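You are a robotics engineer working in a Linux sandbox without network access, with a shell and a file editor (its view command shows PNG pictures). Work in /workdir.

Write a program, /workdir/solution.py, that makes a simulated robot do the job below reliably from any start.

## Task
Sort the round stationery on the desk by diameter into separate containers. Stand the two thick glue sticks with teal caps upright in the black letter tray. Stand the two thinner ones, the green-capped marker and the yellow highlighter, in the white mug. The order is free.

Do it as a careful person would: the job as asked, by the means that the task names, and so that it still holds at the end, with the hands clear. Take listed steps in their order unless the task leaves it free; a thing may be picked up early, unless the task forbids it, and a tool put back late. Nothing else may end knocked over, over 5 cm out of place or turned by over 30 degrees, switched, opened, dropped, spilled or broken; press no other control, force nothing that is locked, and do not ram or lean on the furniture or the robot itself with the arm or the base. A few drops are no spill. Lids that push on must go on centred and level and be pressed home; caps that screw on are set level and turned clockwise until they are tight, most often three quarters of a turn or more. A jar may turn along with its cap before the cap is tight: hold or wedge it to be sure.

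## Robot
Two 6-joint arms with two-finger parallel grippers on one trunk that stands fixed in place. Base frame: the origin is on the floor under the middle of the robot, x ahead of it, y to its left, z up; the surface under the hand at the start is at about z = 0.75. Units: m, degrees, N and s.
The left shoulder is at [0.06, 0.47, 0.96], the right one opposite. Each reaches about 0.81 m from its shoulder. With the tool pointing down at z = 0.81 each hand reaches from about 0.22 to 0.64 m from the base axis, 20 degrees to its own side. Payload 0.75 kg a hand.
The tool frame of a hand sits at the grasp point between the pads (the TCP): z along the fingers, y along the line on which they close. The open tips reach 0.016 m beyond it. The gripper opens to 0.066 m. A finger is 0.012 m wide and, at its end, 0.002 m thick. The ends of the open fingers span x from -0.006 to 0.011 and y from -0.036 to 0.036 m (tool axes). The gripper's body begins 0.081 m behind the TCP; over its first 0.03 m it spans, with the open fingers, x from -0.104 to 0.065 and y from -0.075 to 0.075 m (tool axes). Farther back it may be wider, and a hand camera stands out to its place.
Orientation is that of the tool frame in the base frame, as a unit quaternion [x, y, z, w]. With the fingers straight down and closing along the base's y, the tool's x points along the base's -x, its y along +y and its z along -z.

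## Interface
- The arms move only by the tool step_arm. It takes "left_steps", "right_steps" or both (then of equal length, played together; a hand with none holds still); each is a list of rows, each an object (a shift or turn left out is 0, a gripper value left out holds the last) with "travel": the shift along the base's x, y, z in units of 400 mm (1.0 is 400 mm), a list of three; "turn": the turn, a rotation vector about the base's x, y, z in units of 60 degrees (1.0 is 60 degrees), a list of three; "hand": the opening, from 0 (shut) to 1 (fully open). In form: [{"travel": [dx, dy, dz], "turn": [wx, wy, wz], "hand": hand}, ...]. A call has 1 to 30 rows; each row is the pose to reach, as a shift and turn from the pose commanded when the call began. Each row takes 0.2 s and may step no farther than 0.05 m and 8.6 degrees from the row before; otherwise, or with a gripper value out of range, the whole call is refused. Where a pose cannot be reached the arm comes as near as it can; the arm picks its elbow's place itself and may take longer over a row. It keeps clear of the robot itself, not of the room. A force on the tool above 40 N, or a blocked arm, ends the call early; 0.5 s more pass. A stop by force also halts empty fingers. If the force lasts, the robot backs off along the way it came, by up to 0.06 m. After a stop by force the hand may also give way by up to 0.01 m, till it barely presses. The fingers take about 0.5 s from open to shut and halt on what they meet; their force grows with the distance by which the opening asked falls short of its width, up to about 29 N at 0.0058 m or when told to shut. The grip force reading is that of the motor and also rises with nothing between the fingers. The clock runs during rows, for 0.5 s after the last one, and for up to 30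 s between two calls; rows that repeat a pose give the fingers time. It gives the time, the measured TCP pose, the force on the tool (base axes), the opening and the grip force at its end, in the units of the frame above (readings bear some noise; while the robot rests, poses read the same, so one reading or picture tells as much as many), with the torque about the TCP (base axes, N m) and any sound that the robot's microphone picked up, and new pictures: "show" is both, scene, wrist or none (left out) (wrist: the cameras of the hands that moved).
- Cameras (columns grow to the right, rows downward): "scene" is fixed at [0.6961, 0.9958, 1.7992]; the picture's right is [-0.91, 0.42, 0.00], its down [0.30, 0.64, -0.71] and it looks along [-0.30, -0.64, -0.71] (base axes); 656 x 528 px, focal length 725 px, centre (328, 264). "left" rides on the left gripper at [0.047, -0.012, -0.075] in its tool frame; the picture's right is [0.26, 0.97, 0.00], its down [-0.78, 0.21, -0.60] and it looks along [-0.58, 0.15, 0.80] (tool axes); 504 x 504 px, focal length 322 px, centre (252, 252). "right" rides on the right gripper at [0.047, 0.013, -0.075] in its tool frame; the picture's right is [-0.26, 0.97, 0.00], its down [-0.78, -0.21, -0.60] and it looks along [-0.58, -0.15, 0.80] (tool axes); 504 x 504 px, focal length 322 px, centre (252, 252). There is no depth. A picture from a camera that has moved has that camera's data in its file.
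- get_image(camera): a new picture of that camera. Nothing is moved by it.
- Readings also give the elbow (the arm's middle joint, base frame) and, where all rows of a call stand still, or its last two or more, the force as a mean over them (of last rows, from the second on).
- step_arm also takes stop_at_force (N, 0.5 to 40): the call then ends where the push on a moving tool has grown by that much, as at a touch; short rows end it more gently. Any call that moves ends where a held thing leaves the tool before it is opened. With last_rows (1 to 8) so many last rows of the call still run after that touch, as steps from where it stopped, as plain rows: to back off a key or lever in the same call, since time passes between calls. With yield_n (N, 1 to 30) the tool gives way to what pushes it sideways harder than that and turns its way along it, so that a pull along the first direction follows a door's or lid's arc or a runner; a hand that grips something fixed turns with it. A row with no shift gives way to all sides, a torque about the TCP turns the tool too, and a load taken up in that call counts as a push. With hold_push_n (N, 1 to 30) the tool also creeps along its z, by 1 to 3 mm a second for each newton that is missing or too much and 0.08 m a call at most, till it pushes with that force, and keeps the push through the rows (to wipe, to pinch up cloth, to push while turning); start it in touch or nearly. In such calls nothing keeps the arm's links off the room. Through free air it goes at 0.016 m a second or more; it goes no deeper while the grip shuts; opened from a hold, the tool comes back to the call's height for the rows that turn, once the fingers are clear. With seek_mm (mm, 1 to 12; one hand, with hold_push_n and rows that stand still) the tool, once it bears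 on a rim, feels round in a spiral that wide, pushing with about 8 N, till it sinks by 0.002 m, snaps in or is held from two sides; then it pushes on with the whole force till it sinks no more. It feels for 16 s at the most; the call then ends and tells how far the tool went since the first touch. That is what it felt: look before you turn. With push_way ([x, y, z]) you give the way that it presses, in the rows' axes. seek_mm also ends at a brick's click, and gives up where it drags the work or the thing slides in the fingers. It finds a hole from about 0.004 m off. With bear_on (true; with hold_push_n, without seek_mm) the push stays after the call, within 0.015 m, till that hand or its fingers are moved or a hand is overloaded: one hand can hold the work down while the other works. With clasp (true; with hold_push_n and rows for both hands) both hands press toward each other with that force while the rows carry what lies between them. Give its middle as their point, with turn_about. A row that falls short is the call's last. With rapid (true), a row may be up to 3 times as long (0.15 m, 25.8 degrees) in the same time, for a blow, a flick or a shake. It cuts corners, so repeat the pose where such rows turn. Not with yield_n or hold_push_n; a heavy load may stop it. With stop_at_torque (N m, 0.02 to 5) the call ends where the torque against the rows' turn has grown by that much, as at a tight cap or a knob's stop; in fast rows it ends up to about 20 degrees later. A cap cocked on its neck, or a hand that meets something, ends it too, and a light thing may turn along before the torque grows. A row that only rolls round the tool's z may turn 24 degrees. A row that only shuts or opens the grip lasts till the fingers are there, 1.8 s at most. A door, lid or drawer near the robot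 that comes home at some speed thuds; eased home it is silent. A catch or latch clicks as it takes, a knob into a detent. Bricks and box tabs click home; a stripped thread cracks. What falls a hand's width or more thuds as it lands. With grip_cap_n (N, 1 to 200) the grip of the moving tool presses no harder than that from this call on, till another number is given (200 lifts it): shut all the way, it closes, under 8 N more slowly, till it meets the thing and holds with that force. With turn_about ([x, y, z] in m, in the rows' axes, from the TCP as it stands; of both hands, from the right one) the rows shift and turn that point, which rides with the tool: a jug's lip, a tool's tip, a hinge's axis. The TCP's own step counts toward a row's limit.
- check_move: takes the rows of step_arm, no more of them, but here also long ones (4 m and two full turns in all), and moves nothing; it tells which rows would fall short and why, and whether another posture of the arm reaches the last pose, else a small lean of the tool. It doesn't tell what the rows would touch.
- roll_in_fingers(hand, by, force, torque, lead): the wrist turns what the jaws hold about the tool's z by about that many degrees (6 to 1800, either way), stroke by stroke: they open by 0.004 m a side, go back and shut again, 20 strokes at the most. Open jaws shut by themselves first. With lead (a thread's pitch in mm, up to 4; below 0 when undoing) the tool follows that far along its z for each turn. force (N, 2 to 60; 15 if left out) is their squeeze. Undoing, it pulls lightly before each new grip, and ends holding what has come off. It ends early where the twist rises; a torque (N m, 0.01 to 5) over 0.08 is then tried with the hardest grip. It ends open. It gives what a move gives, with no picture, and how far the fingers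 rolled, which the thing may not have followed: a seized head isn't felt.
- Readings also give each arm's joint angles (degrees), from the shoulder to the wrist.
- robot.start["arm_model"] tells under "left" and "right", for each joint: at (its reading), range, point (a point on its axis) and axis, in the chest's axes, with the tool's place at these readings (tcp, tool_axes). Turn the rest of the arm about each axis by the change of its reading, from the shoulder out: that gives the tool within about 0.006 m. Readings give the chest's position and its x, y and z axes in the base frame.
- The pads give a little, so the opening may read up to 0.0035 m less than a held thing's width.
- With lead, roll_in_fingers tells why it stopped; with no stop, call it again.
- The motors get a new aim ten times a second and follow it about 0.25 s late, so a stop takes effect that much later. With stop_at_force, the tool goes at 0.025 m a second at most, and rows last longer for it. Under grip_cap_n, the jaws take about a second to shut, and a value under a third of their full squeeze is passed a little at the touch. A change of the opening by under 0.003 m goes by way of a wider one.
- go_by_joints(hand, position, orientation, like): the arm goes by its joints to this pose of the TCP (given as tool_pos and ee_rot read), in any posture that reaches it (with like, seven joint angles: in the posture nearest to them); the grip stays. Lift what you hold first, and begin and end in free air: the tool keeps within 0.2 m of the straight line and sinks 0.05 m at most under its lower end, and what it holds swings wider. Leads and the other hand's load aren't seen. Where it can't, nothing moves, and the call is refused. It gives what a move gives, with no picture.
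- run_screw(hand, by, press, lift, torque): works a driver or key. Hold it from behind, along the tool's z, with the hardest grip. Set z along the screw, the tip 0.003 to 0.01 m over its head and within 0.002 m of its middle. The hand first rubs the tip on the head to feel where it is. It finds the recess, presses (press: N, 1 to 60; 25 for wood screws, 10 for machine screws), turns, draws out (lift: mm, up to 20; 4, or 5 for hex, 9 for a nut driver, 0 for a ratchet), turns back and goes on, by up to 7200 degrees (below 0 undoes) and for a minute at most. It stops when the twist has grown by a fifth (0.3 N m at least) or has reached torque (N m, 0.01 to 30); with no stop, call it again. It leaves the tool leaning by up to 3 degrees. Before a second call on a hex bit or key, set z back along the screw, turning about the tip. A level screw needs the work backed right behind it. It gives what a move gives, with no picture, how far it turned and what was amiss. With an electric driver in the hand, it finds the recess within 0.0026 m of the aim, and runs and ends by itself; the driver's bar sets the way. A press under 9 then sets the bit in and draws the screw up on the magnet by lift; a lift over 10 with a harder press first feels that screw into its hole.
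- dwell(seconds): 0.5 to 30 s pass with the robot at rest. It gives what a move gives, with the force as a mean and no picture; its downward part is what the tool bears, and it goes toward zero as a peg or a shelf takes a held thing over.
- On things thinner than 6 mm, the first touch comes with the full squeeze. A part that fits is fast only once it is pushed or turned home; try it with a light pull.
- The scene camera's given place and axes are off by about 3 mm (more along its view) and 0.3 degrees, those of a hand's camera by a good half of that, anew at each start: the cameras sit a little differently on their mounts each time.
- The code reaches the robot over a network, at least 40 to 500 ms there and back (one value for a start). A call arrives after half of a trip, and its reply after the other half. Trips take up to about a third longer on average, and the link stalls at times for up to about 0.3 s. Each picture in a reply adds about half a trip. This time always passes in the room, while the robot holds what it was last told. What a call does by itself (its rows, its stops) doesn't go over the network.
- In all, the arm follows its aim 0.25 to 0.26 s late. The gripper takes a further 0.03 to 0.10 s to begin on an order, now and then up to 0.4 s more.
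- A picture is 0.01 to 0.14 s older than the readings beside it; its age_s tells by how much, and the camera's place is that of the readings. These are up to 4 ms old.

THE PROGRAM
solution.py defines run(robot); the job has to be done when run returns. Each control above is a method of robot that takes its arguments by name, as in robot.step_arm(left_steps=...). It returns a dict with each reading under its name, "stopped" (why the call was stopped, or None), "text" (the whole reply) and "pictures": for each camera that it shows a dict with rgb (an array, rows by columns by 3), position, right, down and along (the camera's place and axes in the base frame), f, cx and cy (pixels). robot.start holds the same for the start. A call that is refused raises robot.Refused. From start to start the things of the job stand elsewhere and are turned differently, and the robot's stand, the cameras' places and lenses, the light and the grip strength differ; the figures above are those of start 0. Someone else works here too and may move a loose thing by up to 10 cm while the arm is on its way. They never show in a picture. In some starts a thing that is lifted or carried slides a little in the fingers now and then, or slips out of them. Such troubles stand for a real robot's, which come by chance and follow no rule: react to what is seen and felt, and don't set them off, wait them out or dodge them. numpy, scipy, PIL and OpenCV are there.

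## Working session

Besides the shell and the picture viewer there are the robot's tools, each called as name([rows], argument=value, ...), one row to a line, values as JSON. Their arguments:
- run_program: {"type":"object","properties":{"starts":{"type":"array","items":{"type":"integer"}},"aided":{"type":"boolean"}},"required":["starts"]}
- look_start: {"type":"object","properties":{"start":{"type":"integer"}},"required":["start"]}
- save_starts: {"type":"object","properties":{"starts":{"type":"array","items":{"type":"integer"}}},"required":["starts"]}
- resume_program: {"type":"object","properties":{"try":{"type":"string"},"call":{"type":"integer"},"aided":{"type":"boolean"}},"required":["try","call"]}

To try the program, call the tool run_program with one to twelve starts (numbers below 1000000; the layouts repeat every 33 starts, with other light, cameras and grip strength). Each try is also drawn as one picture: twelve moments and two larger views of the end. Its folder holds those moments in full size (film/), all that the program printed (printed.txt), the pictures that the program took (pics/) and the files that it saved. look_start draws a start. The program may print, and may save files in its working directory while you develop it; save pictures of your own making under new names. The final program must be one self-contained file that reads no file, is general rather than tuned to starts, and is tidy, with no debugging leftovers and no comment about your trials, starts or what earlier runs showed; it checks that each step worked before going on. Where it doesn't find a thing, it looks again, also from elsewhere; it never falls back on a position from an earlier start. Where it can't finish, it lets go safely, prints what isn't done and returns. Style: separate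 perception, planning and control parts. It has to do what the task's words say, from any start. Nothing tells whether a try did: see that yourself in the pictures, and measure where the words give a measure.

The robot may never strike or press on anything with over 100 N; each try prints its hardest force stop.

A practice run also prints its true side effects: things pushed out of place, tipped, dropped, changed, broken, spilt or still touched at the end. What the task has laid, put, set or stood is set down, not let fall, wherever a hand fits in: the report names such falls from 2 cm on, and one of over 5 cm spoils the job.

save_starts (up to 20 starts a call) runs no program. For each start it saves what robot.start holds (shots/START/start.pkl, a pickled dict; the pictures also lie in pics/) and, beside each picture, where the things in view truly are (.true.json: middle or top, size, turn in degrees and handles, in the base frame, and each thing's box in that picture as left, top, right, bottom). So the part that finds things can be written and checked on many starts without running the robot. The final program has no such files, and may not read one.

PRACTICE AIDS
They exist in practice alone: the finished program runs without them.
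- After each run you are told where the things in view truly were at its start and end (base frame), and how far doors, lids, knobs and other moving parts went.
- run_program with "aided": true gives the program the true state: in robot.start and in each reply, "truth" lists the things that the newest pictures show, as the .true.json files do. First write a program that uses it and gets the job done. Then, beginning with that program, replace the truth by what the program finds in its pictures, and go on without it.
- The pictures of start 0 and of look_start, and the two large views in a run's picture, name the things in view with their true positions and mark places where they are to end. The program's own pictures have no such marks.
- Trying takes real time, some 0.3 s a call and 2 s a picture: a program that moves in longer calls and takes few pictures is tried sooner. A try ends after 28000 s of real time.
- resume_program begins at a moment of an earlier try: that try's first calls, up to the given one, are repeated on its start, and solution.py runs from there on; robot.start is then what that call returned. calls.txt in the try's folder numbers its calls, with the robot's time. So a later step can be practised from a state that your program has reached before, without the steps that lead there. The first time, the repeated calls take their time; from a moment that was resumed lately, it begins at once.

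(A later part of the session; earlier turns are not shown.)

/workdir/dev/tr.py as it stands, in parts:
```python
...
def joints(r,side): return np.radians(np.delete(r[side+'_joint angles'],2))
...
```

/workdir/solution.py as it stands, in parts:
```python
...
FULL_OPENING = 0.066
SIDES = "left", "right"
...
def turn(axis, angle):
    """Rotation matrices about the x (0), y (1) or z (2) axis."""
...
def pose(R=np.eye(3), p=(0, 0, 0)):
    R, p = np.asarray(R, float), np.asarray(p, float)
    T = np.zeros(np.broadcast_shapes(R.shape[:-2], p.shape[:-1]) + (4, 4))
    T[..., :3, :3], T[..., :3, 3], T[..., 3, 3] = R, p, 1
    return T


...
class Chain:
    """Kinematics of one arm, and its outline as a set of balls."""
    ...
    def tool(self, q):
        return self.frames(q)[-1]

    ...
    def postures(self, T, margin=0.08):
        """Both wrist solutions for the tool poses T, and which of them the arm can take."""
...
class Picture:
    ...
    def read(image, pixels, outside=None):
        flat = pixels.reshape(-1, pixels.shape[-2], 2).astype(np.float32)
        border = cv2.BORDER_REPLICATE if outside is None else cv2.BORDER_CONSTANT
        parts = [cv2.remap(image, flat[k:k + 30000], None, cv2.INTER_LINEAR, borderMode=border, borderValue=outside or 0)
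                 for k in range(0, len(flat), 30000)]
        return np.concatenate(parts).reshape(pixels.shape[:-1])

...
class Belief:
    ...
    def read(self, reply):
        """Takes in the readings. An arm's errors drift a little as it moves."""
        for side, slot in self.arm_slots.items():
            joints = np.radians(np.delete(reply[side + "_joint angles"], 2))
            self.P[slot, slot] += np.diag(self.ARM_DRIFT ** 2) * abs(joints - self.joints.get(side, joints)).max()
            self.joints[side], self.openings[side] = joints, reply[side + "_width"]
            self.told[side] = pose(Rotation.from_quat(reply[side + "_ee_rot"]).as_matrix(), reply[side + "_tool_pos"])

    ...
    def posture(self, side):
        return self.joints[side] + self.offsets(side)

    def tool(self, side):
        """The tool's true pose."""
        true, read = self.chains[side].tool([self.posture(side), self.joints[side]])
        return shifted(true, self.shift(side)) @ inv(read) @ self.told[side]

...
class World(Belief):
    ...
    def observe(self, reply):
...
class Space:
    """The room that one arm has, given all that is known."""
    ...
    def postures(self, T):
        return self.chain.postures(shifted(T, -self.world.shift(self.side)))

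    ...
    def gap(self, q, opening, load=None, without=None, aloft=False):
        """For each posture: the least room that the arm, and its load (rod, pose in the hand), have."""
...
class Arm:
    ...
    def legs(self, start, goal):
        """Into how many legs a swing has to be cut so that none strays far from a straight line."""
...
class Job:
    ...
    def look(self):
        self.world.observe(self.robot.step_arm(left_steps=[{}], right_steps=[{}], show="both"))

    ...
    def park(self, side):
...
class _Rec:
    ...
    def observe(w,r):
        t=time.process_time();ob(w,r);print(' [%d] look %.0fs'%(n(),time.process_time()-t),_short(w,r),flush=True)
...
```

```bash
cd /workdir; cat runs/005_start0/printed.txt | cut -c1-260 | head -150; head -c 2500 runs/005_start0/calls.txt; df -h /workdir /tmp; ls shots/0 shots/0/pics start0/pics
```

```text
 [0] look 6s mug:2,-4,1S mar:1,-3,0S hig:4,-5,0S fir:3,-4,0S sec:3,-2,0S let:23,2,0S mon:4,1,0S
 [5] look 12s mug:5,-3,1LRS mar:4,-2,0S hig:6,-4,0LRS fir:6,-2,1LRS sec:6,-1,1RS let:20,2,0LRS mon:6,-2,0RS
[6] PICK first glue stick left cost 1.8 tilt 22 q [ 46  35  73  18  57 -52] route 1 open 46 at [409   3 832]
 [8] look 1s mug:5,-3,1LR mar:4,-1,0S hig:5,-4,0RS fir:6,-2,1LRS sec:5,0,1RS#2 let:16,1,0S mon:5,-3,0RS
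 [10] glide x2 miss 1.5mm 0.3deg
 [11] look 1s mug:5,-3,1LR mar:3,-1,0S hig:5,-5,0RS fir:5,-2,1LRS sec:5,-1,1RS#3 let:16,1,0S mon:5,-3,0RS
 [14] glide x3 miss 0.3mm 0.5deg
 [15] look 1s mug:4,-3,1LRS mar:3,-1,0S hig:5,-5,0RS fir:5,-2,1LR sec:4,-1,0S#4 let:15,1,0S mon:5,-3,0RS
 [17] glide x1 miss 5.8mm 0.5deg
 [18] look 1s mug:4,-3,1RS mar:2,-1,0S hig:5,-5,0RS fir@4,-2,0L sec:3,-2,0RS#4 let:15,1,0S mon:5,-3,0RS
[18] SET first glue stick left cost 0.5 tilt 21 q [  3  -2 113  23  69 -96] route 1 open 44 at [388 379 835]
   held [13.4  0.3 31.4] -158.7 width 24.0
 [20] look 13s mug:4,-3,1LRS mar:2,-2,0S hig:5,-5,0RS fir@8,-1,1L sec:3,-2,0RS#4 let:13,1,0LRS mon:5,-3,0RS
 [21] glide x1 miss 1.4mm 0.4deg
 [22] look 12s mug:4,-2,1LRS mar:39,78,0S#2 hig:5,-4,0RS fir@6,-1,1L sec:4,-1,0LRS#4 let:24,3,0S#2 mon:5,-2,0RS
the letter tray is not where it was
 [23] glide x1 miss 1.4mm 0.7deg
 [24] look 11s mug:4,-3,1LRS mar:3,-1,0S#3 hig:5,-4,0RS fir@6,-1,2L sec:4,-1,0RS#4 let:24,3,0S#2 mon:5,-3,0RS
[24] SET first glue stick left cost 0.3 tilt 21 q [  2   0 111  23  70 -96] route 1 open 44 at [398 381 836]
   held [13.5  0.3 31.4] -158.5 width 24.0
 [26] look 13s mug:4,-3,1LRS mar:3,-1,0#3 hig:5,-4,0RS fir@6,-1,1L sec:4,-1,0RS#4 let:24,3,0RS#2 mon:5,-3,0RS
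 [27] glide x1 miss 1.7mm 0.3deg
 [28] look 12s mug:4,-3,1LRS mar:3,-1,0S#3 hig:5,-4,0RS fir@6,-1,1L sec:4,-1,0RS#4 let:24,3,0S#2 mon:5,-3,0RS
 [32] glide x4 miss 2.0mm 0.5deg
 [33] look 16s mug:5,-3,1LRS mar:45,88,0S#4 hig:5,-5,0RS fir@7,-1,2L sec:4,-1,0RS#4 let:24,3,0S#3 mon:6,-3,0RS
the letter tray is not where it was
 [34] glide x1 miss 9.8mm 1.2deg
 [35] look 12s mug:5,-3,1LRS mar:45,88,0#4 hig:5,-5,0RS fir@7,-1,1L sec:4,-1,0RS#4 let:24,3,0S#3 mon:6,-3,0RS
[35] SET first glue stick left cost 0.3 tilt 20 q [  3   0 111  22  70 -95] route 1 open 44 at [398 381 836]
   held [12.7  0.3 31.6] -159.5 width 24.0
 [37] look 14s mug:5,-3,1LRS mar:45,88,0#4 hig:5,-5,0RS fir@6,-2,1L sec:4,-1,0RS#4 let:24,3,0S#3 mon:6,-3,0RS
 [38] glide x1 miss 1.6mm 0.7deg
 [39] look 16s mug:4,-3,1LRS mar:38,78,0S#5 hig:5,-5,0RS fir@6,-1,1L sec:4,-1,0RS#4 let:24,3,0S#3 mon:6,-3,0RS
 [43] glide x4 miss 2.3mm 0.4deg
 [44] look 13s mug:4,-3,1LRS mar:38,78,0S#5 hig:5,-5,0RS fir@6,-1,2L sec:4,-1,0RS#4 let:24,3,0S#3 mon:5,-3,0RS
 [48] glide x4 miss 1.9mm 0.1deg
 [50] glide x1 miss 14.1mm 2.3deg
 [51] look 14s mug:5,-3,1LRS mar:38,78,0S#5 hig:5,-4,0RS fir:6,0,3L sec:4,-1,0LRS#4 let:24,4,0S#4 mon:6,-3,0RS
 [54] look 9s mug:5,-3,1LRS mar:4,-1,0S#6 hig:5,-4,0RS fir:5,1,4LS sec:4,-1,0LRS#4 let:8,0,0LRS#5 mon:6,-3,0RS
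[55] PICK second glue stick left cost 2.0 tilt 0 q [ 51  30  77   0  73 -99] route 1 open 46 at [368  91 831]
 [57] look 1s mug:5,-3,1RS mar:4,0,0LS#6 hig:5,-5,0RS fir:5,0,3S sec:4,-1,0LRS#4 let:8,0,0S#5 mon:5,-3,0RS
 [58] glide x1 miss 1.3mm 0.1deg
 [59] look 1s mug:5,-3,1RS mar:4,-1,0LS#6 hig:5,-5,0RS fir:5,0,3S sec:4,-1,0LRS#4 let:8,0,0S#5 mon:5,-3,0RS
 [63] glide x4 miss 1.3mm 0.6deg
 [64] look 2s mug:5,-3,1RS mar:4,0,0LS#6 hig:5,-5,0RS fir:5,0,3S sec:4,-1,0#4 let:8,0,0S#5 mon:5,-3,0RS
 [66] glide x1 miss 1.4mm 0.6deg
 [67] look 1s mug:5,-3,1LRS mar:4,-1,0S#6 hig:5,-5,0RS fir:5,0,3S sec@4,-1,0#4 let:8,0,0RS#5 mon:5,-3,0RS
[67] SET second glue stick left cost 1.5 tilt -0 q [ 29   0 108   0  72 -75] route 1 open 44 at [358 302 836]
   held [ 3.9  0.  34.4] 179.6 width 23.6
 [69] look 2s mug:5,-3,1LRS mar:4,-1,0L#6 hig:5,-5,0RS fir:5,0,3S sec@4,0,0#4 let:8,-1,0LRS#5 mon:5,-3,0RS
 [70] glide x1 miss 1.2mm 0.7deg
 [71] look 2s mug:5,-3,1RS mar:4,-1,0L#6 hig:5,-5,0RS fir:5,0,3S sec@5,-1,1#4 let:8,-1,0RS#5 mon:5,-3,0RS
 [75] glide x4 miss 1.8mm 0.4deg
 [76] look 1s mug:5,-3,1RS mar:4,-1,0L#6 hig:5,-5,0RS fir:5,0,3S sec@6,-1,1#4 let:8,-1,0RS#5 mon:5,-3,0RS
 [80] glide x4 miss 1.6mm 0.2deg
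 [82] glide x1 miss 10.3mm 1.7deg
 [83] look 1s mug:4,-3,1RS mar:4,-1,0L#6 hig:5,-4,0RS fir:5,0,2S sec:5,0,3LS#4 let:7,0,0RS#5 mon:5,-2,0RS
[86] PICK highlighter right cost 3.6 tilt 38 q [ -10    4  127 -131  -52   69] route 1 open 39 at [ 442 -315  767]
 [89] look 2s mug:4,-3,1LS mar:4,0,0RS#6 hig:5,-3,0LRS fir:4,0,2S sec:5,1,3S#4 let:7,0,0LS#5 mon:5,-2,0RS
 [90] glide x1 miss 1.1mm 0.1deg
 [91] look 1s mug:4,-3,1LS mar:3,0,0S#6 hig:5,-3,0LRS fir:4,0,2S sec:5,1,3S#4 let:7,0,0LS#5 mon:5,-2,0RS
 [95] glide x4 miss 1.4mm 0.2deg
 [96] look 1s mug:4,-3,1LS mar:3,0,0S#6 hig:5,-3,0LRS fir:4,0,2S sec:5,1,3S#4 let:7,0,0LS#5 mon:5,-2,0RS
 [98] glide x1 miss 2.5mm 0.1deg
 [99] look 1s mug:4,-3,1LRS mar:3,0,0S#6 hig@5,-2,0RS fir:4,0,2S sec:5,1,3S#4 let:7,0,0LS#5 mon:5,-2,0RS
[99] SET highlighter right cost 2.3 tilt -48 q [ 60  19  91 -52  54 -94] route 2 open 27 at [417 -95 864]
   held [-27.6   0.   34.2] 127.3 width 15.7
a move was refused: it found no way there; nothing moved
 [101] look 1s mug:4,-3,1LRS mar:3,0,0S#6 hig@4,-2,0RS fir:4,0,2S sec:5,1,3S#4 let:7,0,0LS#5 mon:4,-2,0RS
[101] SET highlighter right cost 2.3 tilt -48 q [ 60  19  91 -52  54 -94] route 2 open 27 at [417 -95 864]
   held [-27.5   0.   33.9] 127.3 width 15.7
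a move was refused: it found no way there; nothing moved
 [103] look 1s mug:4,-3,1LRS mar:3,0,0S#6 hig@4,-2,0RS fir:4,0,2S sec:5,1,3S#4 let:7,0,0LS#5 mon:4,-2,0RS
[103] SET highlighter right cost 2.3 tilt -48 q [ 60  19  91 -52  54 -94] route 2 open 27 at [418 -95 864]
   held [-27.4   0.   33.8] 127.3 width 15.7
a move was refused: it found no way there; nothing moved
 [106] look 2s mug:4,-3,1LRS mar:3,-1,0S#6 hig@3,-2,-1LRS^75 fir:4,0,2S sec:4,1,3S#4 let:7,0,0LS#5 mon:5,-1,0RS
[106] SET highlighter right cost 2.2 tilt -48 q [ 60  19  91 -52  54 -94] route 1 open 27 at [418 -95 863]
   held [-27.    0.   32.4] 127.5 width 15.7
a move was refused: it found no way there; nothing moved
 [108] look 2s mug:4,-3,1LRS mar:3,-1,0S#6 hig@4,-3,0LRS^75 fir:-2,8,-36S#2 sec:4,0,3S#4 let:6,0,0LS#5 mon:5,-1,0RS
[108] SET highlighter right cost 2.2 tilt -48 q [ 60  19  91 -52  54 -94] route 1 open 27 at [418 -95 862]
   held [-26.8  -0.   32.2] 127.6 width 15.7
a move was refused: it found no way there; nothing moved
 [110] look 2s mug:4,-3,1LRS mar:3,-1,0S#6 hig@4,-2,0LRS^75 fir:-2,8,-36S#2 sec:4,1,3S#4 let:6,0,0LS#5 mon:5,-1,0RS
[110] SET highlighter right cost 2.2 tilt -48 q [ 60  19  91 -52  54 -94] route 1 open 27 at [418 -95 862]
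   held [-26.9  -0.   32.1] 127.6 width 15.7
a move was refused: it found no way there; nothing moved
 [112] look 1s mug:4,-3,1LRS mar:3,-1,0S#6 hig@4,-2,0LRS^75 fir:-2,8,-36S#2 sec:4,1,3S#4 let:6,0,0LS#5 mon:5,-1,0RS
[112] SET highlighter right cost 2.3 tilt -48 q [ 60  19  91 -52  54 -94] route 1 open 27 at [418 -95 862]
   held [-26.9  -0.   32.1] 127.6 width 15.7
a move was refused: it found no way there; nothing moved
 [114] look 1s mug:4,-2,1LRS mar:3,-1,0S#6 hig@4,-2,-1LRS^75 fir:-2,8,-36S#2 sec:4,1,3S#4 let:6,0,0LS#5 mon:5,-1,0RS
[114] SET highlighter right cost 2.3 tilt -48 q [ 61  25  82 -50  69 -86] route 1 open 27 at [418 -95 862]
   held [-26.8  -0.   32. ] 127.6 width 15.7
a move was refused: it found no way there; nothing moved
 [116] look 1s mug:4,-2,1LRS mar:3,-1,0S#6 hig@4,-2,0LRS^75 fir:-2,8,-36S#2 sec:3,-1,0S#5 let:6,0,0LS#5 mon:5,-1,0RS
[116] SET highlighter right cost 2.3 tilt -48 q [ 61  25  82 -50  69 -86] route 1 open 27 at [418 -95 862]
   held [-26.8  -0.   31.9] 127.7 width 15.7
a move was refused: it found no way there; nothing moved
 [118] look 1s mug:4,-2,1LRS mar:3,-1,0S#6 hig@4,-2,0LRS^75 fir:-2,8,-36S#2 sec:3,-1,0S#5 let:6,0,0LS#5 mon:5,-1,0RS
[118] SET highlighter right cost 2.2 tilt -48 q [ 60  19  91 -52  54 -94] route 1 open 27 at [419 -95 862]
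   held [-26.8  -0.   31.9] 127.7 width 15.7
a move was refused: it found no way there; nothing moved
 [120] look 1s mug:4,-2,1LRS mar:3,-1,0S#6 hig@4,-2,0LRS^75 fir:-2,8,-36S#2 sec:3,-1,0S#6 let:6,0,0LS#5 mon:5,-1,0RS
[120] SET highlighter right cost 2.2 tilt -48 q [ 60  19  91 -52  54 -94] route 1 open 27 at [418 -95 862]
   held [-26.8  -0.   31.9] 127.7 width 15.6
a move was refused: it found no way there; nothing moved
 [122] look 1s mug:4,-2,1LRS mar:3,-1,0S#6 hig@4,-2,0LRS^75 fir:-2,8,-36S#2 sec:3,-1,0S#6 let:6,0,0LS#5 mon:5,-1,0RS
[122] SET highlighter right cost 2.2 tilt -48 q [ 61  25  82 -50  69 -86] route 1 open 27 at [418 -95 862]
   held [-26.8  -0.   31.9] 127.7 width 15.6
a move was refused: it found no way there; nothing moved
 [124] look 2s mug:4,-2,1LRS mar:3,-1,0S#6 hig@4,-2,0LRS^75 fir:-2,8,-36S#2 sec:3,-1,0S#6 let:6,0,0LS#5 mon:5,-1,0RS
[124] SET highlighter right cost 2.2 tilt -48 q [ 60  19  91 -52  54 -94] route 1 open 27 at [419 -95 862]
   held [-26.7  -0.   31.8] 127.8 width 15.6
a move was refused: it found no way there; nothing moved
 [126] look 1s mug:4,-2,1LRS mar:3,-1,0S#6 hig@4,-3,0LRS^75 fir:-2,8,-36S#2 sec:3,-1,0S#7 let:6,0,0LS#5 mon:5,-1,0RS
[126] SET highlighter right cost 2.3 tilt -48 q [ 60  19  91 -52  54 -94] route 1 open 27 at [419 -95 862]
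   held [-26.7  -0.   31.5] 127.6 width 15.6
a move was refused: it found no way there; nothing moved
 [128] look 1s mug:4,-2,1LRS mar:3,-1,0S#6 hig@4,-3,0LRS^75 fir:-2,8,-36S#2 sec:3,-1,0S#8 let:6,0,0LS#5 mon:5,-1,0RS
[128] SET highlighter right cost 2.3 tilt -48 q [ 60  19  91 -52  54 -94] route 1 open 27 at [419 -95 862]
   held [-26.6  -0.   31.4] 127.7 width 15.6
a move was refused: it found no way there; nothing moved
 [130] look 2s mug:4,-2,1LRS mar:3,-1,0S#6 hig@4,-3,0LRS^75 fir:-2,8,-36S#2 sec:3,-1,0S#8 let:6,0,0LS#5 mon:5,-1,0RS
[130] SET highlighter right cost 2.3 tilt -48 q [ 60  19  91 -52  54 -94] route 1 open 27 at [419 -95 862]
   held [-26.6  -0.   31.5] 127.7 width 15.6
a move was refused: it found no way there; nothing moved
 [132] look 1s mug:4,-2,1LRS mar:3,-1,0S#6 hig@4,-3,0LRS^75 fir:-2,8,-36S#2 sec:3,-1,0S#8 let:6,0,0LS#5 mon:5,-1,0RS
[132] SET highlighter right cost 2.3 tilt -48 q [ 60  19  91 -52  54 -94] route 1 open 27 at [419 -95 862]
   held [-26.6  -0.   31.5] 127.7 width 15.6
a move was refused: it found no way there; nothing moved
 [134] look 1s mug:4,-2,1LRS mar:3,-1,0S#6 hig@3,-3,0LRS^75 fir:-2,8,-36S#2 sec:3,-1,0S#8 let:6,0,0LS#5 mon:5,-1,0RS
[134] SET highlighter right cost 2.3 tilt -48 q [ 60  19  91 -52  54 -94] route 1 open 27 at [419 -95 862]
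   held [-26.6  -0.   31.6] 127.7 width 15.6
a move was refused: it found no way there; nothing moved
 [136] look 1s mug:4,-2,1LRS mar:3,-1,0S#6 hig@3,-3,-1LRS^75 fir:-2,8,-36S#2 sec:3,-1,0S#8 let:6,0,0LS#5 mon:5,-1,0RS
[136] SET highlighter right cost 2.2 tilt -48 q [ 60  19  91 -52  54 -94] route 1 open 27 at [419 -95 862]
   held [-26.6  -0.   31.6] 127.7 width 15.6
a move was refused: it found no way there; nothing moved
 [138] look 1s mug:4,-2,1LRS mar:3,-1,0S#6 hig@3,-3,-1LRS^75 fir:-2,8,-36S#2 sec:3,-1,0S#8 let:6,0,0LS#5 mon:5,-1,0RS
[138] SET highlighter right cost 2.2 tilt -48 q [ 60  19  91 -52  54 -94] route 1 open 27 at [419 -95 862]
   held [-26.5  -0.   31.6] 127.8 width 15.6
a move was refused: it found no way there; nothing moved
 [140] look 1s mug:4,-2,1LRS mar:3,-1,0S#6 hig@3,-3,0LRS^75 fir:-2,8,-36S#2 sec:3,-1,0S#8 let:6,0,0LS#5 mon:5,-1,0RS
[140] SET highlighter right cost 2.3 tilt -48 q [ 61  25  82 -50  69 -86] route 1 open 27 at [418 -95 862]
   held [-26.5  -0.   31.6] 127.8 width 15.6
a move was refused: it found no way there; nothing moved
 [142] look 3s mug:4,-2,1LRS mar:3,-1,0S#6 hig@4,-3,0LRS^75 fir:-2,8,-36S#2 sec:3,-1,0S#8 let:6,0,0LS#5 mon:5,-1,0RS
[142] SET highlighter right cost 2.3 tilt -48 q [ 60  19  91 -52  54 -94] route 1 open 27 at [418 -95 862]
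1 7.2 s go_by_joints
2 8.3 s step_arm
3 10.1 s go_by_joints
4 11.2 s step_arm
5 12.0 s step_arm
6 28.6 s step_arm
7 30.7 s go_by_joints
8 31.6 s step_arm
9 34.1 s step_arm
10 35.0 s step_arm
11 35.8 s step_arm
12 39.4 s step_arm
13 40.3 s step_arm
14 41.2 s step_arm
15 42.1 s step_arm
16 45.9 s step_arm
17 49.0 s step_arm
18 49.9 s step_arm
19 53.1 s go_by_joints
20 54.0 s step_arm
21 70.2 s step_arm
22 71.1 s step_arm
23 86.2 s step_arm
24 87.2 s step_arm
25 100.0 s go_by_joints
26 100.8 s step_arm
27 117.0 s step_arm
28 117.9 s step_arm
29 131.8 s step_arm
30 132.7 s step_arm
31 133.5 s step_arm
32 134.4 s step_arm
33 135.3 s step_arm
34 154.5 s step_arm
35 155.4 s step_arm
36 168.7 s go_by_joints
37 169.6 s step_arm
38 186.4 s step_arm
39 187.3 s step_arm
40 205.0 s step_arm
41 205.9 s step_arm
42 206.8 s step_arm
43 207.7 s step_arm
44 208.6 s step_arm
45 223.4 s step_arm
46 224.3 s step_arm
47 225.2 s step_arm
48 226.1 s step_arm
49 227.8 s step_arm
50 229.9 s step_arm
51 230.9 s step_arm
52 247.9 s step_arm
53 249.2 s go_by_joints
54 250.1 s step_arm
55 265.5 s step_arm
56 267.8 s go_by_joints
57 268.7 s step_arm
58 271.3 s step_arm
59 272.4 s step_arm
60 276.6 s step_arm
61 277.5 s step_arm
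62 278.6 s step_arm
63 279.5 s step_arm
64 280.4 s step_arm
65 284.9 s step_arm
66 288.1 s step_arm
67 289.0 s step_arm
68 292.2 s go_by_joints
69 293.1 s step_arm
70 298.2 s step_arm
71 299.1 s step_arm
72 303.3 s step_arm
73 304.2 s step_arm
74 305.1 s step_arm
75 306.0 s step_arm
76 306.9 s step_arm
77 309.3 s step_arm
78 310.2 s step_arm
79 311.1 s step_arm
80 312.1 s step_arm
81 313.6 s step_arm
82 315.8 s step_arm
83 316.7 s step_arm
84 322.6 s go_by_joints
85 324.7 s step_arm
86 326.0 s step_arm
87 328.2 s go_by_joints
88 330.4 s go_by_joints
89 331.3 s step_arm
90 336.6 s step_arm
91 337.5 s step_arm
92 341.7 s step_arm
93 342.6 s step_arm
94 343.4 s step_arm
95 344.3 s step_arm
96 345.2 s step_arm
97 348.8 s step_arm
98 352.0 s step_arm
99 352.9 s step_arm
100 355.7 s step_arm
101 358.2 s step_arm
102 361.4 s go_by_joints
103 362.5 s step_arm
104 365.7 s step_arm
105 369.1 s step_arm
106 372.5 s step_arm
107 375.2 s step_arm
108 377.5 s step_arm
109 380.4 s step_arm
110 383.1 s step_arm
111 385.9 s step_arm
112 388.8 s step_arm
113 392.1 s step_arm
114 394.4 s step_arm
115 397.3 s step_arm
116 400.9 s step_arm
117 403.9 s step_arm
118 406.3 s step_arm
119 409.1 s step_arm
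120 412.1 s step_arm
121 414.8 s step_arm
122 419.1 s step_arm
123 423.9 s go_by_joFilesystem      Size  Used Avail Use% Mounted on
/dev/vda        252G  1.7G   80G   3% /
/dev/vda        252G  1.7G   80G   3% /
shots/0:
pics
start.pkl

shots/0/pics:
000_left.json
000_left.png
000_left.true.json
000_right.json
000_right.png
000_right.true.json
000_scene.json
000_scene.png
000_scene.true.json

start0/pics:
000_left.json
000_left.png
000_right.json
000_right.png
000_scene.json
000_scene.png
```

View /workdir/runs/005_start0/film.png

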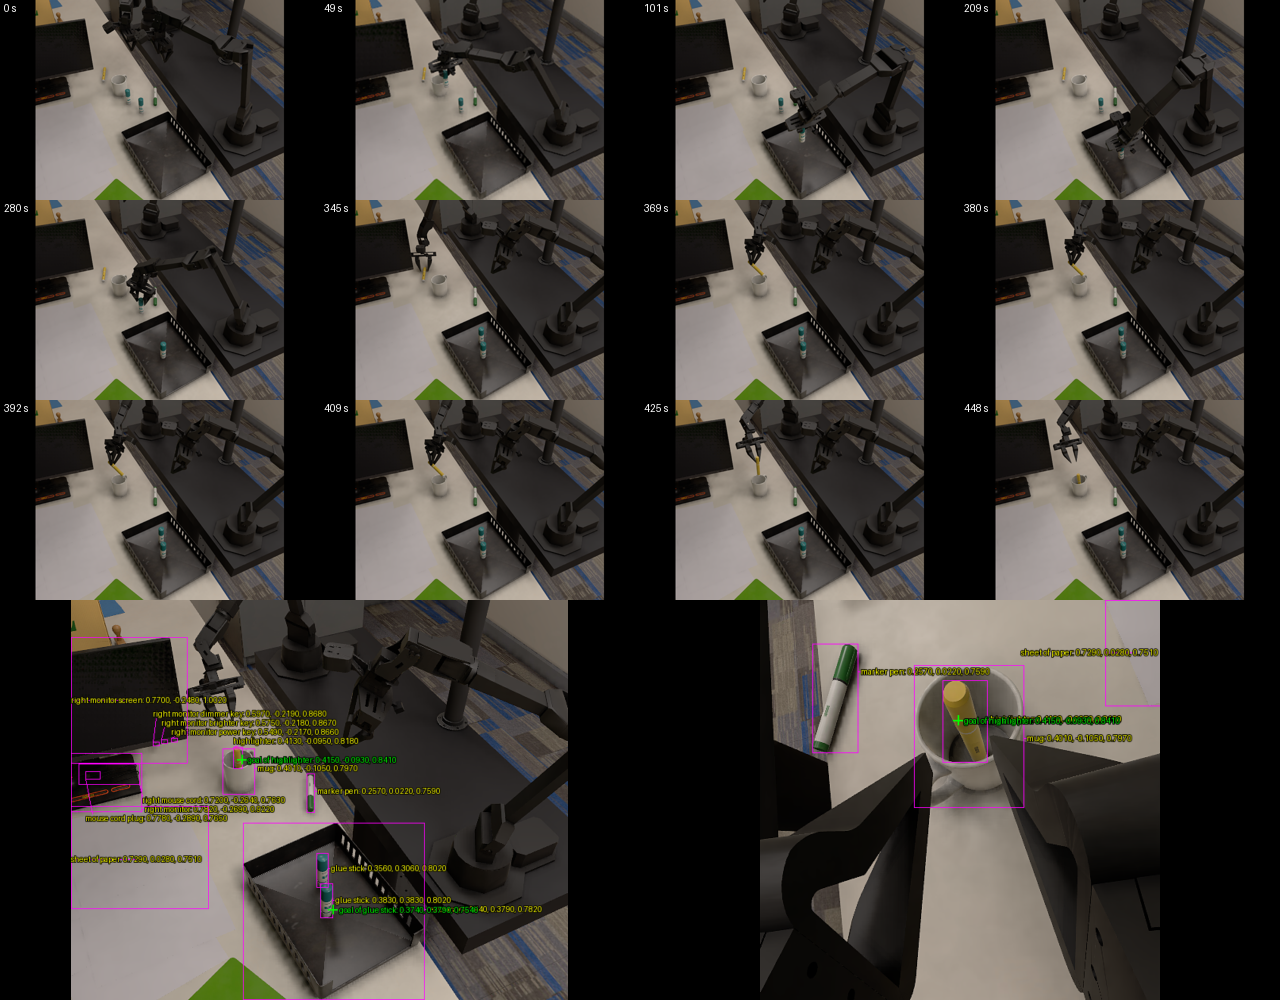

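```bash
cd /workdir; cat runs/004_start1/printed.txt | head -20 | cut -c1-250; cat dev/exp2.py | head -60; cat dev/t_plan.py; cat dev/par.sh
```

```text
import sys,pickle
sys.path.insert(0,'/workdir/dev')
from geo0 import *
def run(robot):
    LOG=[('start',None,None,robot.start)];rng=np.random.default_rng(int(robot.start['left_tool_pos'][0]*1e4))
    th=robot.start['truth'];key=[t for t in th if 'power key' in t['name']][0]['centre']
    M=pose(rot(2,np.radians(-3.4)),[key[0],key[1],0]);I=np.eye(4)
    obs=[(M,[-.045,-.035,.85],[.5,.005,1.18]),(M,[.06,-.45,.7],[.7,-.02,1.4]),(I,[-.3,-.7,0],[.18,.7,.835]),(I,[-1,-2,0],[2,2,.75])]
    tg=[]
    for t in th:
        if t['name']=='tray': obs.append((pose(rot(2,np.radians(t['yaw'])),t['top']),[-.13,-.175,0],[.13,.175,.065]));tg.append(t['top'])
        if t['name'] in('glue stick','mug','marker pen','highlighter'):
            h=np.array(t['size'])/2;obs.append((pose(rot(2,np.radians(t['yaw'])),t['centre']),-h,h));tg.append(t['centre'])
    def clear(c,q):
        X,r=c.balls(q);return np.min([(boxd(X,*o)-r).min(-1) for o in obs],0)
    def go(c,q,tag):
        T=c.fk(q)[0];d=np.degrees(q)
        r=robot.go_by_joints(hand=c.side,position=T[:3,3].tolist(),orientation=Rotation.from_matrix(T[:3,:3]).as_quat().tolist(),like=np.insert(d,2,0).tolist())
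        LOG.append((tag,c.side,q,r));return r
    C={s:Chain(s) for s in('left','right')};park=np.radians([-10,-15,95,0,95,0])
    for s in C: go(C[s],park,'go')
    LOG.append(('pic',None,None,robot.get_image(camera='scene')))
    for s,c in C.items():
        q=park;n=0
        while n<24:
            t=np.array(tg[rng.integers(len(tg))]);d=rng.uniform(.03,.28)
            az=np.arctan2(t[1]-c.sh[1],t[0]-c.sh[0])+rng.uniform(-1.6,1.6)
            R=rot(2,az)@rot(1,np.pi-rng.uniform(0,.9))@rot(2,np.pi*(rng.random()<.3))
            T=pose(R,t-R@[-.25*d,0,d]+rng.normal(0,.015,3))
            Q,ok=c.ik(T)
            if not ok[0]: continue
            P=np.linspace(q,Q[0],30);X=c.fk(P)[0][:,:3,3]
            if clear(c,P).min()<.035 or abs(Q[0]-q).max()>2.2 or X[:,2].min()<min(X[0,2],X[-1,2])-.03 or (X[:,1]*c.sign).max()>.22+.4*(c.sign>0)*0+1 or (X[:,1]*c.sign).max()>.25: continue
            try: r=go(c,Q[0],'go')
            except robot.Refused as e: print('refused',e,np.degrees(q).round(),np.degrees(Q[0]).round());continue
            if r['stopped']: print(r['stopped'])
            q=Q[0];n+=1
            r=robot.step_arm(**{s+'_steps':[{}]},show='wrist');LOG.append(('look',s,q,r))
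        up=q.copy();up[1]-=.35;up[2]-=.1
        go(c,up,'go');go(c,park,'go')
    pickle.dump(LOG,open('log.pkl','wb'))
from tr import *
import time
np.set_printoptions(precision=2,suppress=True,linewidth=160)
def ideal(s,handle=True):
    st=load(s);w=World(st);TH=true_things(truth(s),key(s));sticks=[t for t in TH if t[0]=='glue stick']
    for t in w.things:
        c=[x for x in TH if x[0]==NAMES[t.name]]
        if t.name.startswith('second'): c=c[1:]
        if not c: continue
        T=c[0][2]
        if t is w.mug:
            y=np.arctan2(T[1,0],T[0,0]);T=pose(p=T[:3,3])
            if handle: t.shape.weigh_handle(100*(np.cos(Mug.YAWS-y)>np.cos(13*DEG)))
        w.place(t,T,w.RESTING)
    for sd in SIDES: setq(w,sd,Planner.LOOKOUT)
    return w
def setq(w,sd,q): w.joints[sd]=q.copy();w.told[sd]=w.chains[sd].tool(q)
def describe(w,m):
    T=m.anchor.T@m.goal@(inv(m.rod.T) if m.rod.hand else np.eye(4))
    return '%s c%.1f tilt%d q5=%d r%d o%d'%(m.side[0],m.cost,np.degrees(np.arccos(np.clip(-T[2,2],-1,1))*-np.sign(T[2,0])),np.degrees(m.posture[4]),len(m.route),m.opening/MM),T
if __name__=='__main__':
  for s in map(int,sys.argv[1:]):
    w=ideal(s);p=Planner(w);out=[];t0=time.time()
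    for rod in [*w.sticks,w.highlighter,w.marker]:
        if rod.T is None or w.home(rod).T is None: out.append('?');continue
        m=p.plan_grasp(rod,w.home(rod))
        if not m:
            m=p.plan_grasp(rod,None);out.append('NOGRASP' if not m else 'RELAY '+describe(w,m)[0]);continue
        d,T=describe(w,m);sp=Space(w,m.side);q=sp.line(m.posture,shifted(T,m.way_out),T)[-1];setq(w,m.side,q);w.grasp(rod,m.side)
        way,line,g=sp.way_out(q,T,sp.ways_out(T,.02,sp.load(),True),2*rod.shape.radius,sp.load(),rod);setq(w,m.side,line[-1])
        m2=p.plan_setting(m.side,w.home(rod))
        if not m2: out.append(d+' NOSET');w.lose(rod);continue
        d2,T=describe(w,m2);G=m2.anchor.T@m2.goal;out.append(d+'>'+d2[2:-4]+(' DOWN' if G[2,2]<0 else ''))
        setq(w,m.side,sp.line(m2.posture,shifted(T,m2.way_out),T)[-1]);w.release(rod)
        if w.home(rod) is w.mug: rod.T=max([w.mug.T@L for L in w.mug.shape.leans(rod.shape)],key=lambda L:L[:3,2]@G[:3,2]-norm(L[:3,3]-G[:3,3]))
        assert w.is_home(rod)
        setq(w,m.side,Planner.LOOKOUT)
    print(s,' | '.join(out),'%.0fs'%(time.time()-t0),flush=True)
export OMP_NUM_THREADS=1 OPENBLAS_NUM_THREADS=1
p=$1; shift; a=(); b=(); i=0; for x in "$@"; do if ((i++%2)); then b+=($x); else a+=($x); fi; done
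python3 $p ${a[@]} > /tmp/o1 2>&1 & python3 $p ${b[@]} > /tmp/o2 2>&1; wait; cat /tmp/o1 /tmp/o2
```

```bash
cd /workdir; cat > dev/exp3.py <<'EOF'


import pickle
def run(robot):
    j=Job(robot);w=j.world;rng=np.random.default_rng(3);LOG=[]
    w.observe({**robot.start,'pictures':{'scene':robot.start['pictures']['scene']}})
    for s in SIDES: j.park(s)
    j.look()
    def go(side,q,tag=''):
        c=w.chains[side];T=c.tool(q);q0=w.joints[side].copy()
        try:
            r=robot.go_by_joints(hand=side,position=T[:3,3].tolist(),orientation=Rotation.from_matrix(T[:3,:3]).as_quat().tolist(),like=np.insert(np.degrees(q),2,0).tolist())
        except robot.Refused as e:
            LOG.append((side,q0,q,None,str(e)))
            if tag: print(tag,'refused',np.degrees(q0).round(),np.degrees(q).round())
            return False
        w.read(r);LOG.append((side,q0,q,w.joints[side].copy(),r['text']))
        if tag or r['stopped']: print(tag,'ok',np.degrees(q).round(),np.degrees(w.joints[side]).round(),r['stopped'],r['time'])
        return True
    side='right';sp=Space(w,side)
    A=np.radians([10,-5,100,-120,-45,40]);B=np.radians([60,10,85,-52,54,-94])
    def reach(q,tag=''):
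        route=sp.route(w.posture(side),q,FULL_OPENING,None,rng)
        if not route: return None
        for g in route:
            st=w.posture(side)
            for p in np.linspace(st,g,j.arms[side].legs(st,g)+1)[1:]:
                if not go(side,p,tag): return False
        return True
    print(reach(A,'A'));print(reach(B,'B'))
    n=0
    while n<120:
        yaw,tilt,roll=rng.uniform(-np.pi,np.pi),rng.uniform(0,1.2),np.pi*rng.integers(2)
        T=pose(turn(2,yaw)@turn(1,np.pi-tilt)@turn(2,roll),[rng.uniform(.25,.55),rng.uniform(-.4,.1),rng.uniform(.95,1.05)])
        Q,ok=sp.postures(T);k=rng.integers(2)
        if not ok[k] or abs(Q[k][4])<.25 or sp.gap(Q[k][None],FULL_OPENING,None,None,True)[0]<.03: continue
        n+=1;reach(Q[k])
    pickle.dump(LOG,open('go.pkl','wb'));print(len(LOG),sum(l[3] is None for l in LOG))
EOF
cat src/*.py dev/exp3.py > solution.py
```

```text
(no output)
```

run_program(starts=[0])

```text
start 0: the program ran to its end; ended at 541 s after 216 calls; force stops 0; side effects: none; picture: runs/006_start0/film.png
truly, at the start (base frame, m): glue stick middle [0.403, 0.006, 0.798], turned 179.0 degrees; tray top [0.374, 0.379, 0.754], turned -174.0 degrees; glue stick middle [0.366, 0.093, 0.798], turned 148.0 degrees; marker pen middle [0.257, 0.022, 0.759], turned 66.0 degrees; mug middle [0.401, -0.105, 0.797], turned -139.0 degrees; highlighter middle [0.453, -0.271, 0.758], turned -112.0 degrees; right monitor power key middle [0.549, -0.217, 0.866], slid to -0.0 (shut 0.0, open 0.002); right monitor brighter key middle [0.575, -0.218, 0.867], slid to -0.0 (shut 0.0, open 0.002); right monitor dimmer key middle [0.597, -0.219, 0.868], slid to -0.0 (shut 0.0, open 0.002); letter tray middle [0.374, 0.379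, 0.782], turned -174.0 degrees
truly, at the end (base frame, m): glue stick middle [0.403, 0.006, 0.798], turned 179.0 degrees; tray top [0.374, 0.379, 0.754], turned -174.0 degrees; glue stick middle [0.366, 0.093, 0.798], turned 148.0 degrees; marker pen middle [0.257, 0.022, 0.759], turned 66.0 degrees; mug middle [0.401, -0.105, 0.797], turned -139.0 degrees; highlighter middle [0.453, -0.271, 0.758], turned -112.0 degrees; right monitor power key middle [0.549, -0.217, 0.866], slid to -0.0 (shut 0.0, open 0.002); right monitor brighter key middle [0.575, -0.218, 0.867], slid to -0.0 (shut 0.0, open 0.002); right monitor dimmer key middle [0.597, -0.219, 0.868], slid to -0.0 (shut 0.0, open 0.002); right monitor screen middle [0.77, -0.248, 1.002], turned to 1.6 degrees (shut 0.0, open 12.0); right mouse cord middle [0.72, -0.264, 0.763]; right monitor cord middle [0.597, -0.441, 0.796]; right monitor middle [0.782, -0.269, 0.922], turned 177.0 degrees; sheet of paper middle [0.729, 0.028, 0.751], its own corners [[0.576, 0.126, 0.75], [0.585, -0.083, 0.75], [0.882, -0.071, 0.751], [0.873, 0.139, 0.752]], 100% lying open; letter tray middle [0.374, 0.379, 0.782], turned -174.0 degrees; mouse cord plug middle [0.778, -0.289, 0.765], turned -4.0 degrees
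truly, parts that move: right monitor power key slides from 0 (shut) to 2 (open) mm: -0 at the start, -0 to -0 on the way, -0 at the end; right monitor brighter key slides from 0 (shut) to 2 (open) mm: -0 at the start, -0 to -0 on the way, -0 at the end; right monitor dimmer key slides from 0 (shut) to 2 (open) mm: -0 at the start, -0 to -0 on the way, -0 at the end; right monitor tilt joint turns from -5 (shut) to 22 (open) degrees: 0 at the start, 0 to 0 on the way, 0 at the end; right monitor height slide slides from 0 (shut) to 100 (open) mm: 46.7 at the start, 46.7 to 46.7 on the way, 46.7 at the end; right monitor screen turns from 0 (shut) to 12 (open) degrees: 1.6 at the start, 1.6 to 1.6 on the way, 1.6 at the end
A ok [ 22. -15.  98. -61.  18.  21.] [ 23. -15.  98. -61.  19.  22.] None 19.9
A ok [  10.   -5.  100. -120.  -45.   40.] [  10.   -5.  100. -120.  -45.   39.] None 22.0
True
B ok [ 34.  -1.  94. -92. -16.  13.] [ 34.  -1.  95. -92. -16.  12.] None 23.7
B ok [ 60.  10.  85. -52.  54. -94.] [ 60.  10.  86. -52.  53. -94.] None 25.9
True
211 0
```

```bash
cd /workdir; tail -22 runs/005_start0/printed.txt | cut -c1-220; cat > dev/exp4.py <<'EOF'


def run(robot):
    st=robot.start;print(st.keys())
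    c=Chain.__new__(Chain);c.side='right';c.sign=1;c.shoulder=np.array([0.06,-0.47,0.96])
    q0=np.radians(np.delete(st['right_joint angles'],2));print(np.degrees(q0).round(1),st['right_tool_pos'],c.tool(q0)[:3,3].round(4),st['left_joint angles'])
    if 'arm_model' in st: c=Chain('right',st['arm_model']['right'],st['chest position'])
    def go(q,tag=''):
        T=c.tool(q)
        try:
            r=robot.go_by_joints(hand='right',position=T[:3,3].tolist(),orientation=Rotation.from_matrix(T[:3,:3]).as_quat().tolist(),like=np.insert(np.degrees(q),2,0).tolist())
        except robot.Refused as e:
            print(tag,'refused',np.degrees(q).round(),e);return False
        print(tag,'ok',np.degrees(q).round(),np.round(np.delete(r['right_joint angles'],2)),r['right_tool_pos'],r['stopped']);return True
    B=np.radians([60,19,91,-52,54,-94])
    P=c.tool(np.linspace(q0,B,9))
    for T in P: print(T[:3,3].round(3),T[:3,2].round(2))
    for f in (1,.9,.8,.7,.6,.5,.4,.3,.2,.1):
        if go(q0+f*(B-q0),f): break
    go(B,'rest')
EOF
cat src/*.py dev/exp4.py > solution.py
```

```text
   held [-26.5  -0.   31.6] 127.8 width 15.6
a move was refused: it found no way there; nothing moved
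 [140] look 1s mug:4,-2,1LRS mar:3,-1,0S#6 hig@3,-3,0LRS^75 fir:-2,8,-36S#2 sec:3,-1,0S#8 let:6,0,0LS#5 mon:5,-1,0RS
[140] SET highlighter right cost 2.3 tilt -48 q [ 61  25  82 -50  69 -86] route 1 open 27 at [418 -95 862]
   held [-26.5  -0.   31.6] 127.8 width 15.6
a move was refused: it found no way there; nothing moved
 [142] look 3s mug:4,-2,1LRS mar:3,-1,0S#6 hig@4,-3,0LRS^75 fir:-2,8,-36S#2 sec:3,-1,0S#8 let:6,0,0LS#5 mon:5,-1,0RS
[142] SET highlighter right cost 2.3 tilt -48 q [ 60  19  91 -52  54 -94] route 1 open 27 at [418 -95 862]
   held [-26.5  -0.   31.7] 127.8 width 15.6
a move was refused: it found no way there; nothing moved
 [144] look 1s mug:4,-2,1LRS mar:3,-1,0S#6 hig@4,-3,0LRS^75 fir:-2,8,-36S#2 sec:3,-1,0S#8 let:6,0,0LS#5 mon:5,-1,0RS
[144] SET highlighter right cost 2.3 tilt -47 q [  34   18   93 -129  -51  -83] route 1 open 27 at [419 -95 862]
   held [-26.5  -0.   31.7] 127.8 width 15.6
 [146] look 1s mug:4,-2,1LRS mar:3,-1,-1RS#6 hig@4,-3,-1LRS^4 fir:-2,8,-36S#2 sec:3,-1,0S#8 let:6,1,0LRS#5 mon:5,-1,0RS
 [148] glide x2 miss 1.0mm 0.6deg
 [149] look 1s mug:4,-2,1LS mar:3,-1,-1RS#6 hig@4,-2,0LS^5 fir:-2,8,-36S#2 sec:3,-1,0S#8 let:6,1,0LS#5 mon:5,-1,0RS
 [153] glide x4 miss 1.8mm 0.6deg
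 [154] look 1s mug:4,-2,1LRS mar:3,-1,-1RS#6 hig@4,-2,0LRS^5 fir:-2,8,-36S#2 sec:3,-1,0S#8 let:6,1,0LS#5 mon:5,-1,0RS
 [158] glide x4 miss 1.3mm 0.3deg
 [160] glide x1 miss 1.4mm 0.5deg
 [161] look 1s mug:4,-2,1LRS mar:3,-1,-1RS#6 hig:4,-3,0LRS fir:-2,8,-36S#2 sec:3,0,0S#8 let:6,1,0LS#5 mon:5,-1,0RS
Not done: first glue stick, marker
```

resume_program(try="005_start0", call=103)

```text
start 0: the program ran to its end; ended at 362 s after 9 calls; force stops 0; side effects: highlighter is still touched; picture: runs/007_start0/film.png
truly, at the start (base frame, m): glue stick middle [0.403, 0.006, 0.798], turned 179.0 degrees; tray top [0.374, 0.379, 0.754], turned -174.0 degrees; glue stick middle [0.366, 0.093, 0.798], turned 148.0 degrees; marker pen middle [0.257, 0.022, 0.759], turned 66.0 degrees; mug middle [0.401, -0.105, 0.797], turned -139.0 degrees; highlighter middle [0.453, -0.271, 0.758], turned -112.0 degrees; right monitor power key middle [0.549, -0.217, 0.866], slid to -0.0 (shut 0.0, open 0.002); right monitor brighter key middle [0.575, -0.218, 0.867], slid to -0.0 (shut 0.0, open 0.002); right monitor dimmer key middle [0.597, -0.219, 0.868], slid to -0.0 (shut 0.0, open 0.002); letter tray middle [0.374, 0.379, 0.782], turned -174.0 degrees
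truly, at the end (base frame, m): glue stick middle [0.383, 0.383, 0.802], turned 176.0 degrees; tray top [0.374, 0.379, 0.754], turned -174.0 degrees; glue stick middle [0.356, 0.306, 0.802], turned -165.0 degrees; marker pen middle [0.257, 0.022, 0.759], turned 66.0 degrees; mug middle [0.401, -0.105, 0.797], turned -139.0 degrees; highlighter middle [0.469, -0.056, 0.957], turned -78.0 degrees; right monitor power key middle [0.549, -0.217, 0.866], slid to -0.0 (shut 0.0, open 0.002); right monitor brighter key middle [0.575, -0.218, 0.867], slid to -0.0 (shut 0.0, open 0.002); right monitor dimmer key middle [0.597, -0.219, 0.868], slid to -0.0 (shut 0.0, open 0.002); right monitor screen middle [0.77, -0.248, 1.002], turned to 1.6 degrees (shut 0.0, open 12.0); sheet of paper middle [0.729, 0.028, 0.751], its own corners [[0.576, 0.126, 0.75], [0.585, -0.083, 0.75], [0.882, -0.071, 0.751], [0.873, 0.139, 0.752]], 100% lying open; right mouse cord middle [0.72, -0.264, 0.763]; right monitor middle [0.782, -0.269, 0.922], turned 177.0 degrees; mouse cord plug middle [0.778, -0.289, 0.765], turned -4.0 degrees; sheet of paper middle [0.829, -0.047, 0.75], its own corners [[0.694, 0.075, 0.751], [0.669, -0.133, 0.751], [0.964, -0.169, 0.75], [0.989, 0.039, 0.75]], 100% lying open; letter tray middle [0.374, 0.379, 0.782], turned -174.0 degrees
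truly, parts that move: right monitor power key slides from 0 (shut) to 2 (open) mm: -0 at the start, -0 to -0 on the way, -0 at the end; right monitor brighter key slides from 0 (shut) to 2 (open) mm: -0 at the start, -0 to -0 on the way, -0 at the end; right monitor dimmer key slides from 0 (shut) to 2 (open) mm: -0 at the start, -0 to -0 on the way, -0 at the end; right monitor screen turns from 0 (shut) to 12 (open) degrees: 1.6 at the start, 1.6 to 1.6 on the way, 1.6 at the end; folder cover turns from 0 (shut) to 180 (open) degrees: 180 at the start, 180 to 180 on the way, 180 at the end; right mouse right button slides from 0 (shut) to 1 (open) mm: -0 at the start, -0 to -0 on the way, -0 at the end
dict_keys(['stopped', 'text', 'time', 'left_tool_pos', 'left_ee_rot', 'left_contact_force', 'left_mean force', 'left_moment', 'left_width', 'left_grasp_force', 'left_joint angles', 'left_elbow', 'right_tool_pos', 'right_ee_rot', 'right_contact_force', 'right_mean force', 'right_moment', 'right_width', 'right_grasp_force', 'right_joint angles', 'right_elbow', "left joints allow a turn about the tool's z of", "right joints allow a turn about the tool's z of", 'chest position', 'chest axes', 'pictures', 'arm_model'])
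[  37.6   11.1  113.  -114.2  -16.8   23.7] [0.4318, -0.1173, 0.9482] [ 0.4318 -0.1171  0.9478] [35.4, -24.9, 0.0, 94.7, -0.4, 83.9, 0.7]
[ 0.432 -0.117  0.948] [ 0.41  0.65 -0.63]
[ 0.452 -0.101  0.968] [ 0.54  0.63 -0.56]
[ 0.468 -0.091  0.985] [ 0.64  0.58 -0.51]
[ 0.478 -0.086  0.997] [ 0.72  0.5  -0.47]
[ 0.482 -0.084  1.005] [ 0.78  0.41 -0.47]
[ 0.479 -0.085  1.007] [ 0.82  0.31 -0.48]
[ 0.469 -0.087  1.004] [ 0.82  0.21 -0.53]
[ 0.451 -0.089  0.997] [ 0.8   0.11 -0.59]
[ 0.426 -0.09   0.988] [ 0.74  0.01 -0.67]
1 refused [ 60.  19.  91. -52.  54. -94.] it found no way there; nothing moved
0.9 refused [ 58.  18.  93. -58.  47. -82.] it found no way there; nothing moved
0.8 refused [ 56.  17.  95. -64.  40. -70.] it found no way there; nothing moved
0.7 refused [ 53.  17.  98. -71.  33. -59.] it found no way there; nothing moved
0.6 refused [ 51.  16. 100. -77.  26. -47.] it found no way there; nothing moved
0.5 refused [ 49.  15. 102. -83.  19. -35.] it found no way there; nothing moved
0.4 refused [ 47.  14. 104. -89.  12. -23.] it found no way there; nothing moved
0.3 ok [ 44.  13. 106. -96.   4. -12.] [ 44.  14. 107. -98.   4.  -9.] [0.4699, -0.0918, 0.981] None
rest refused [ 60.  19.  91. -52.  54. -94.] it found no way there; nothing moved
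```

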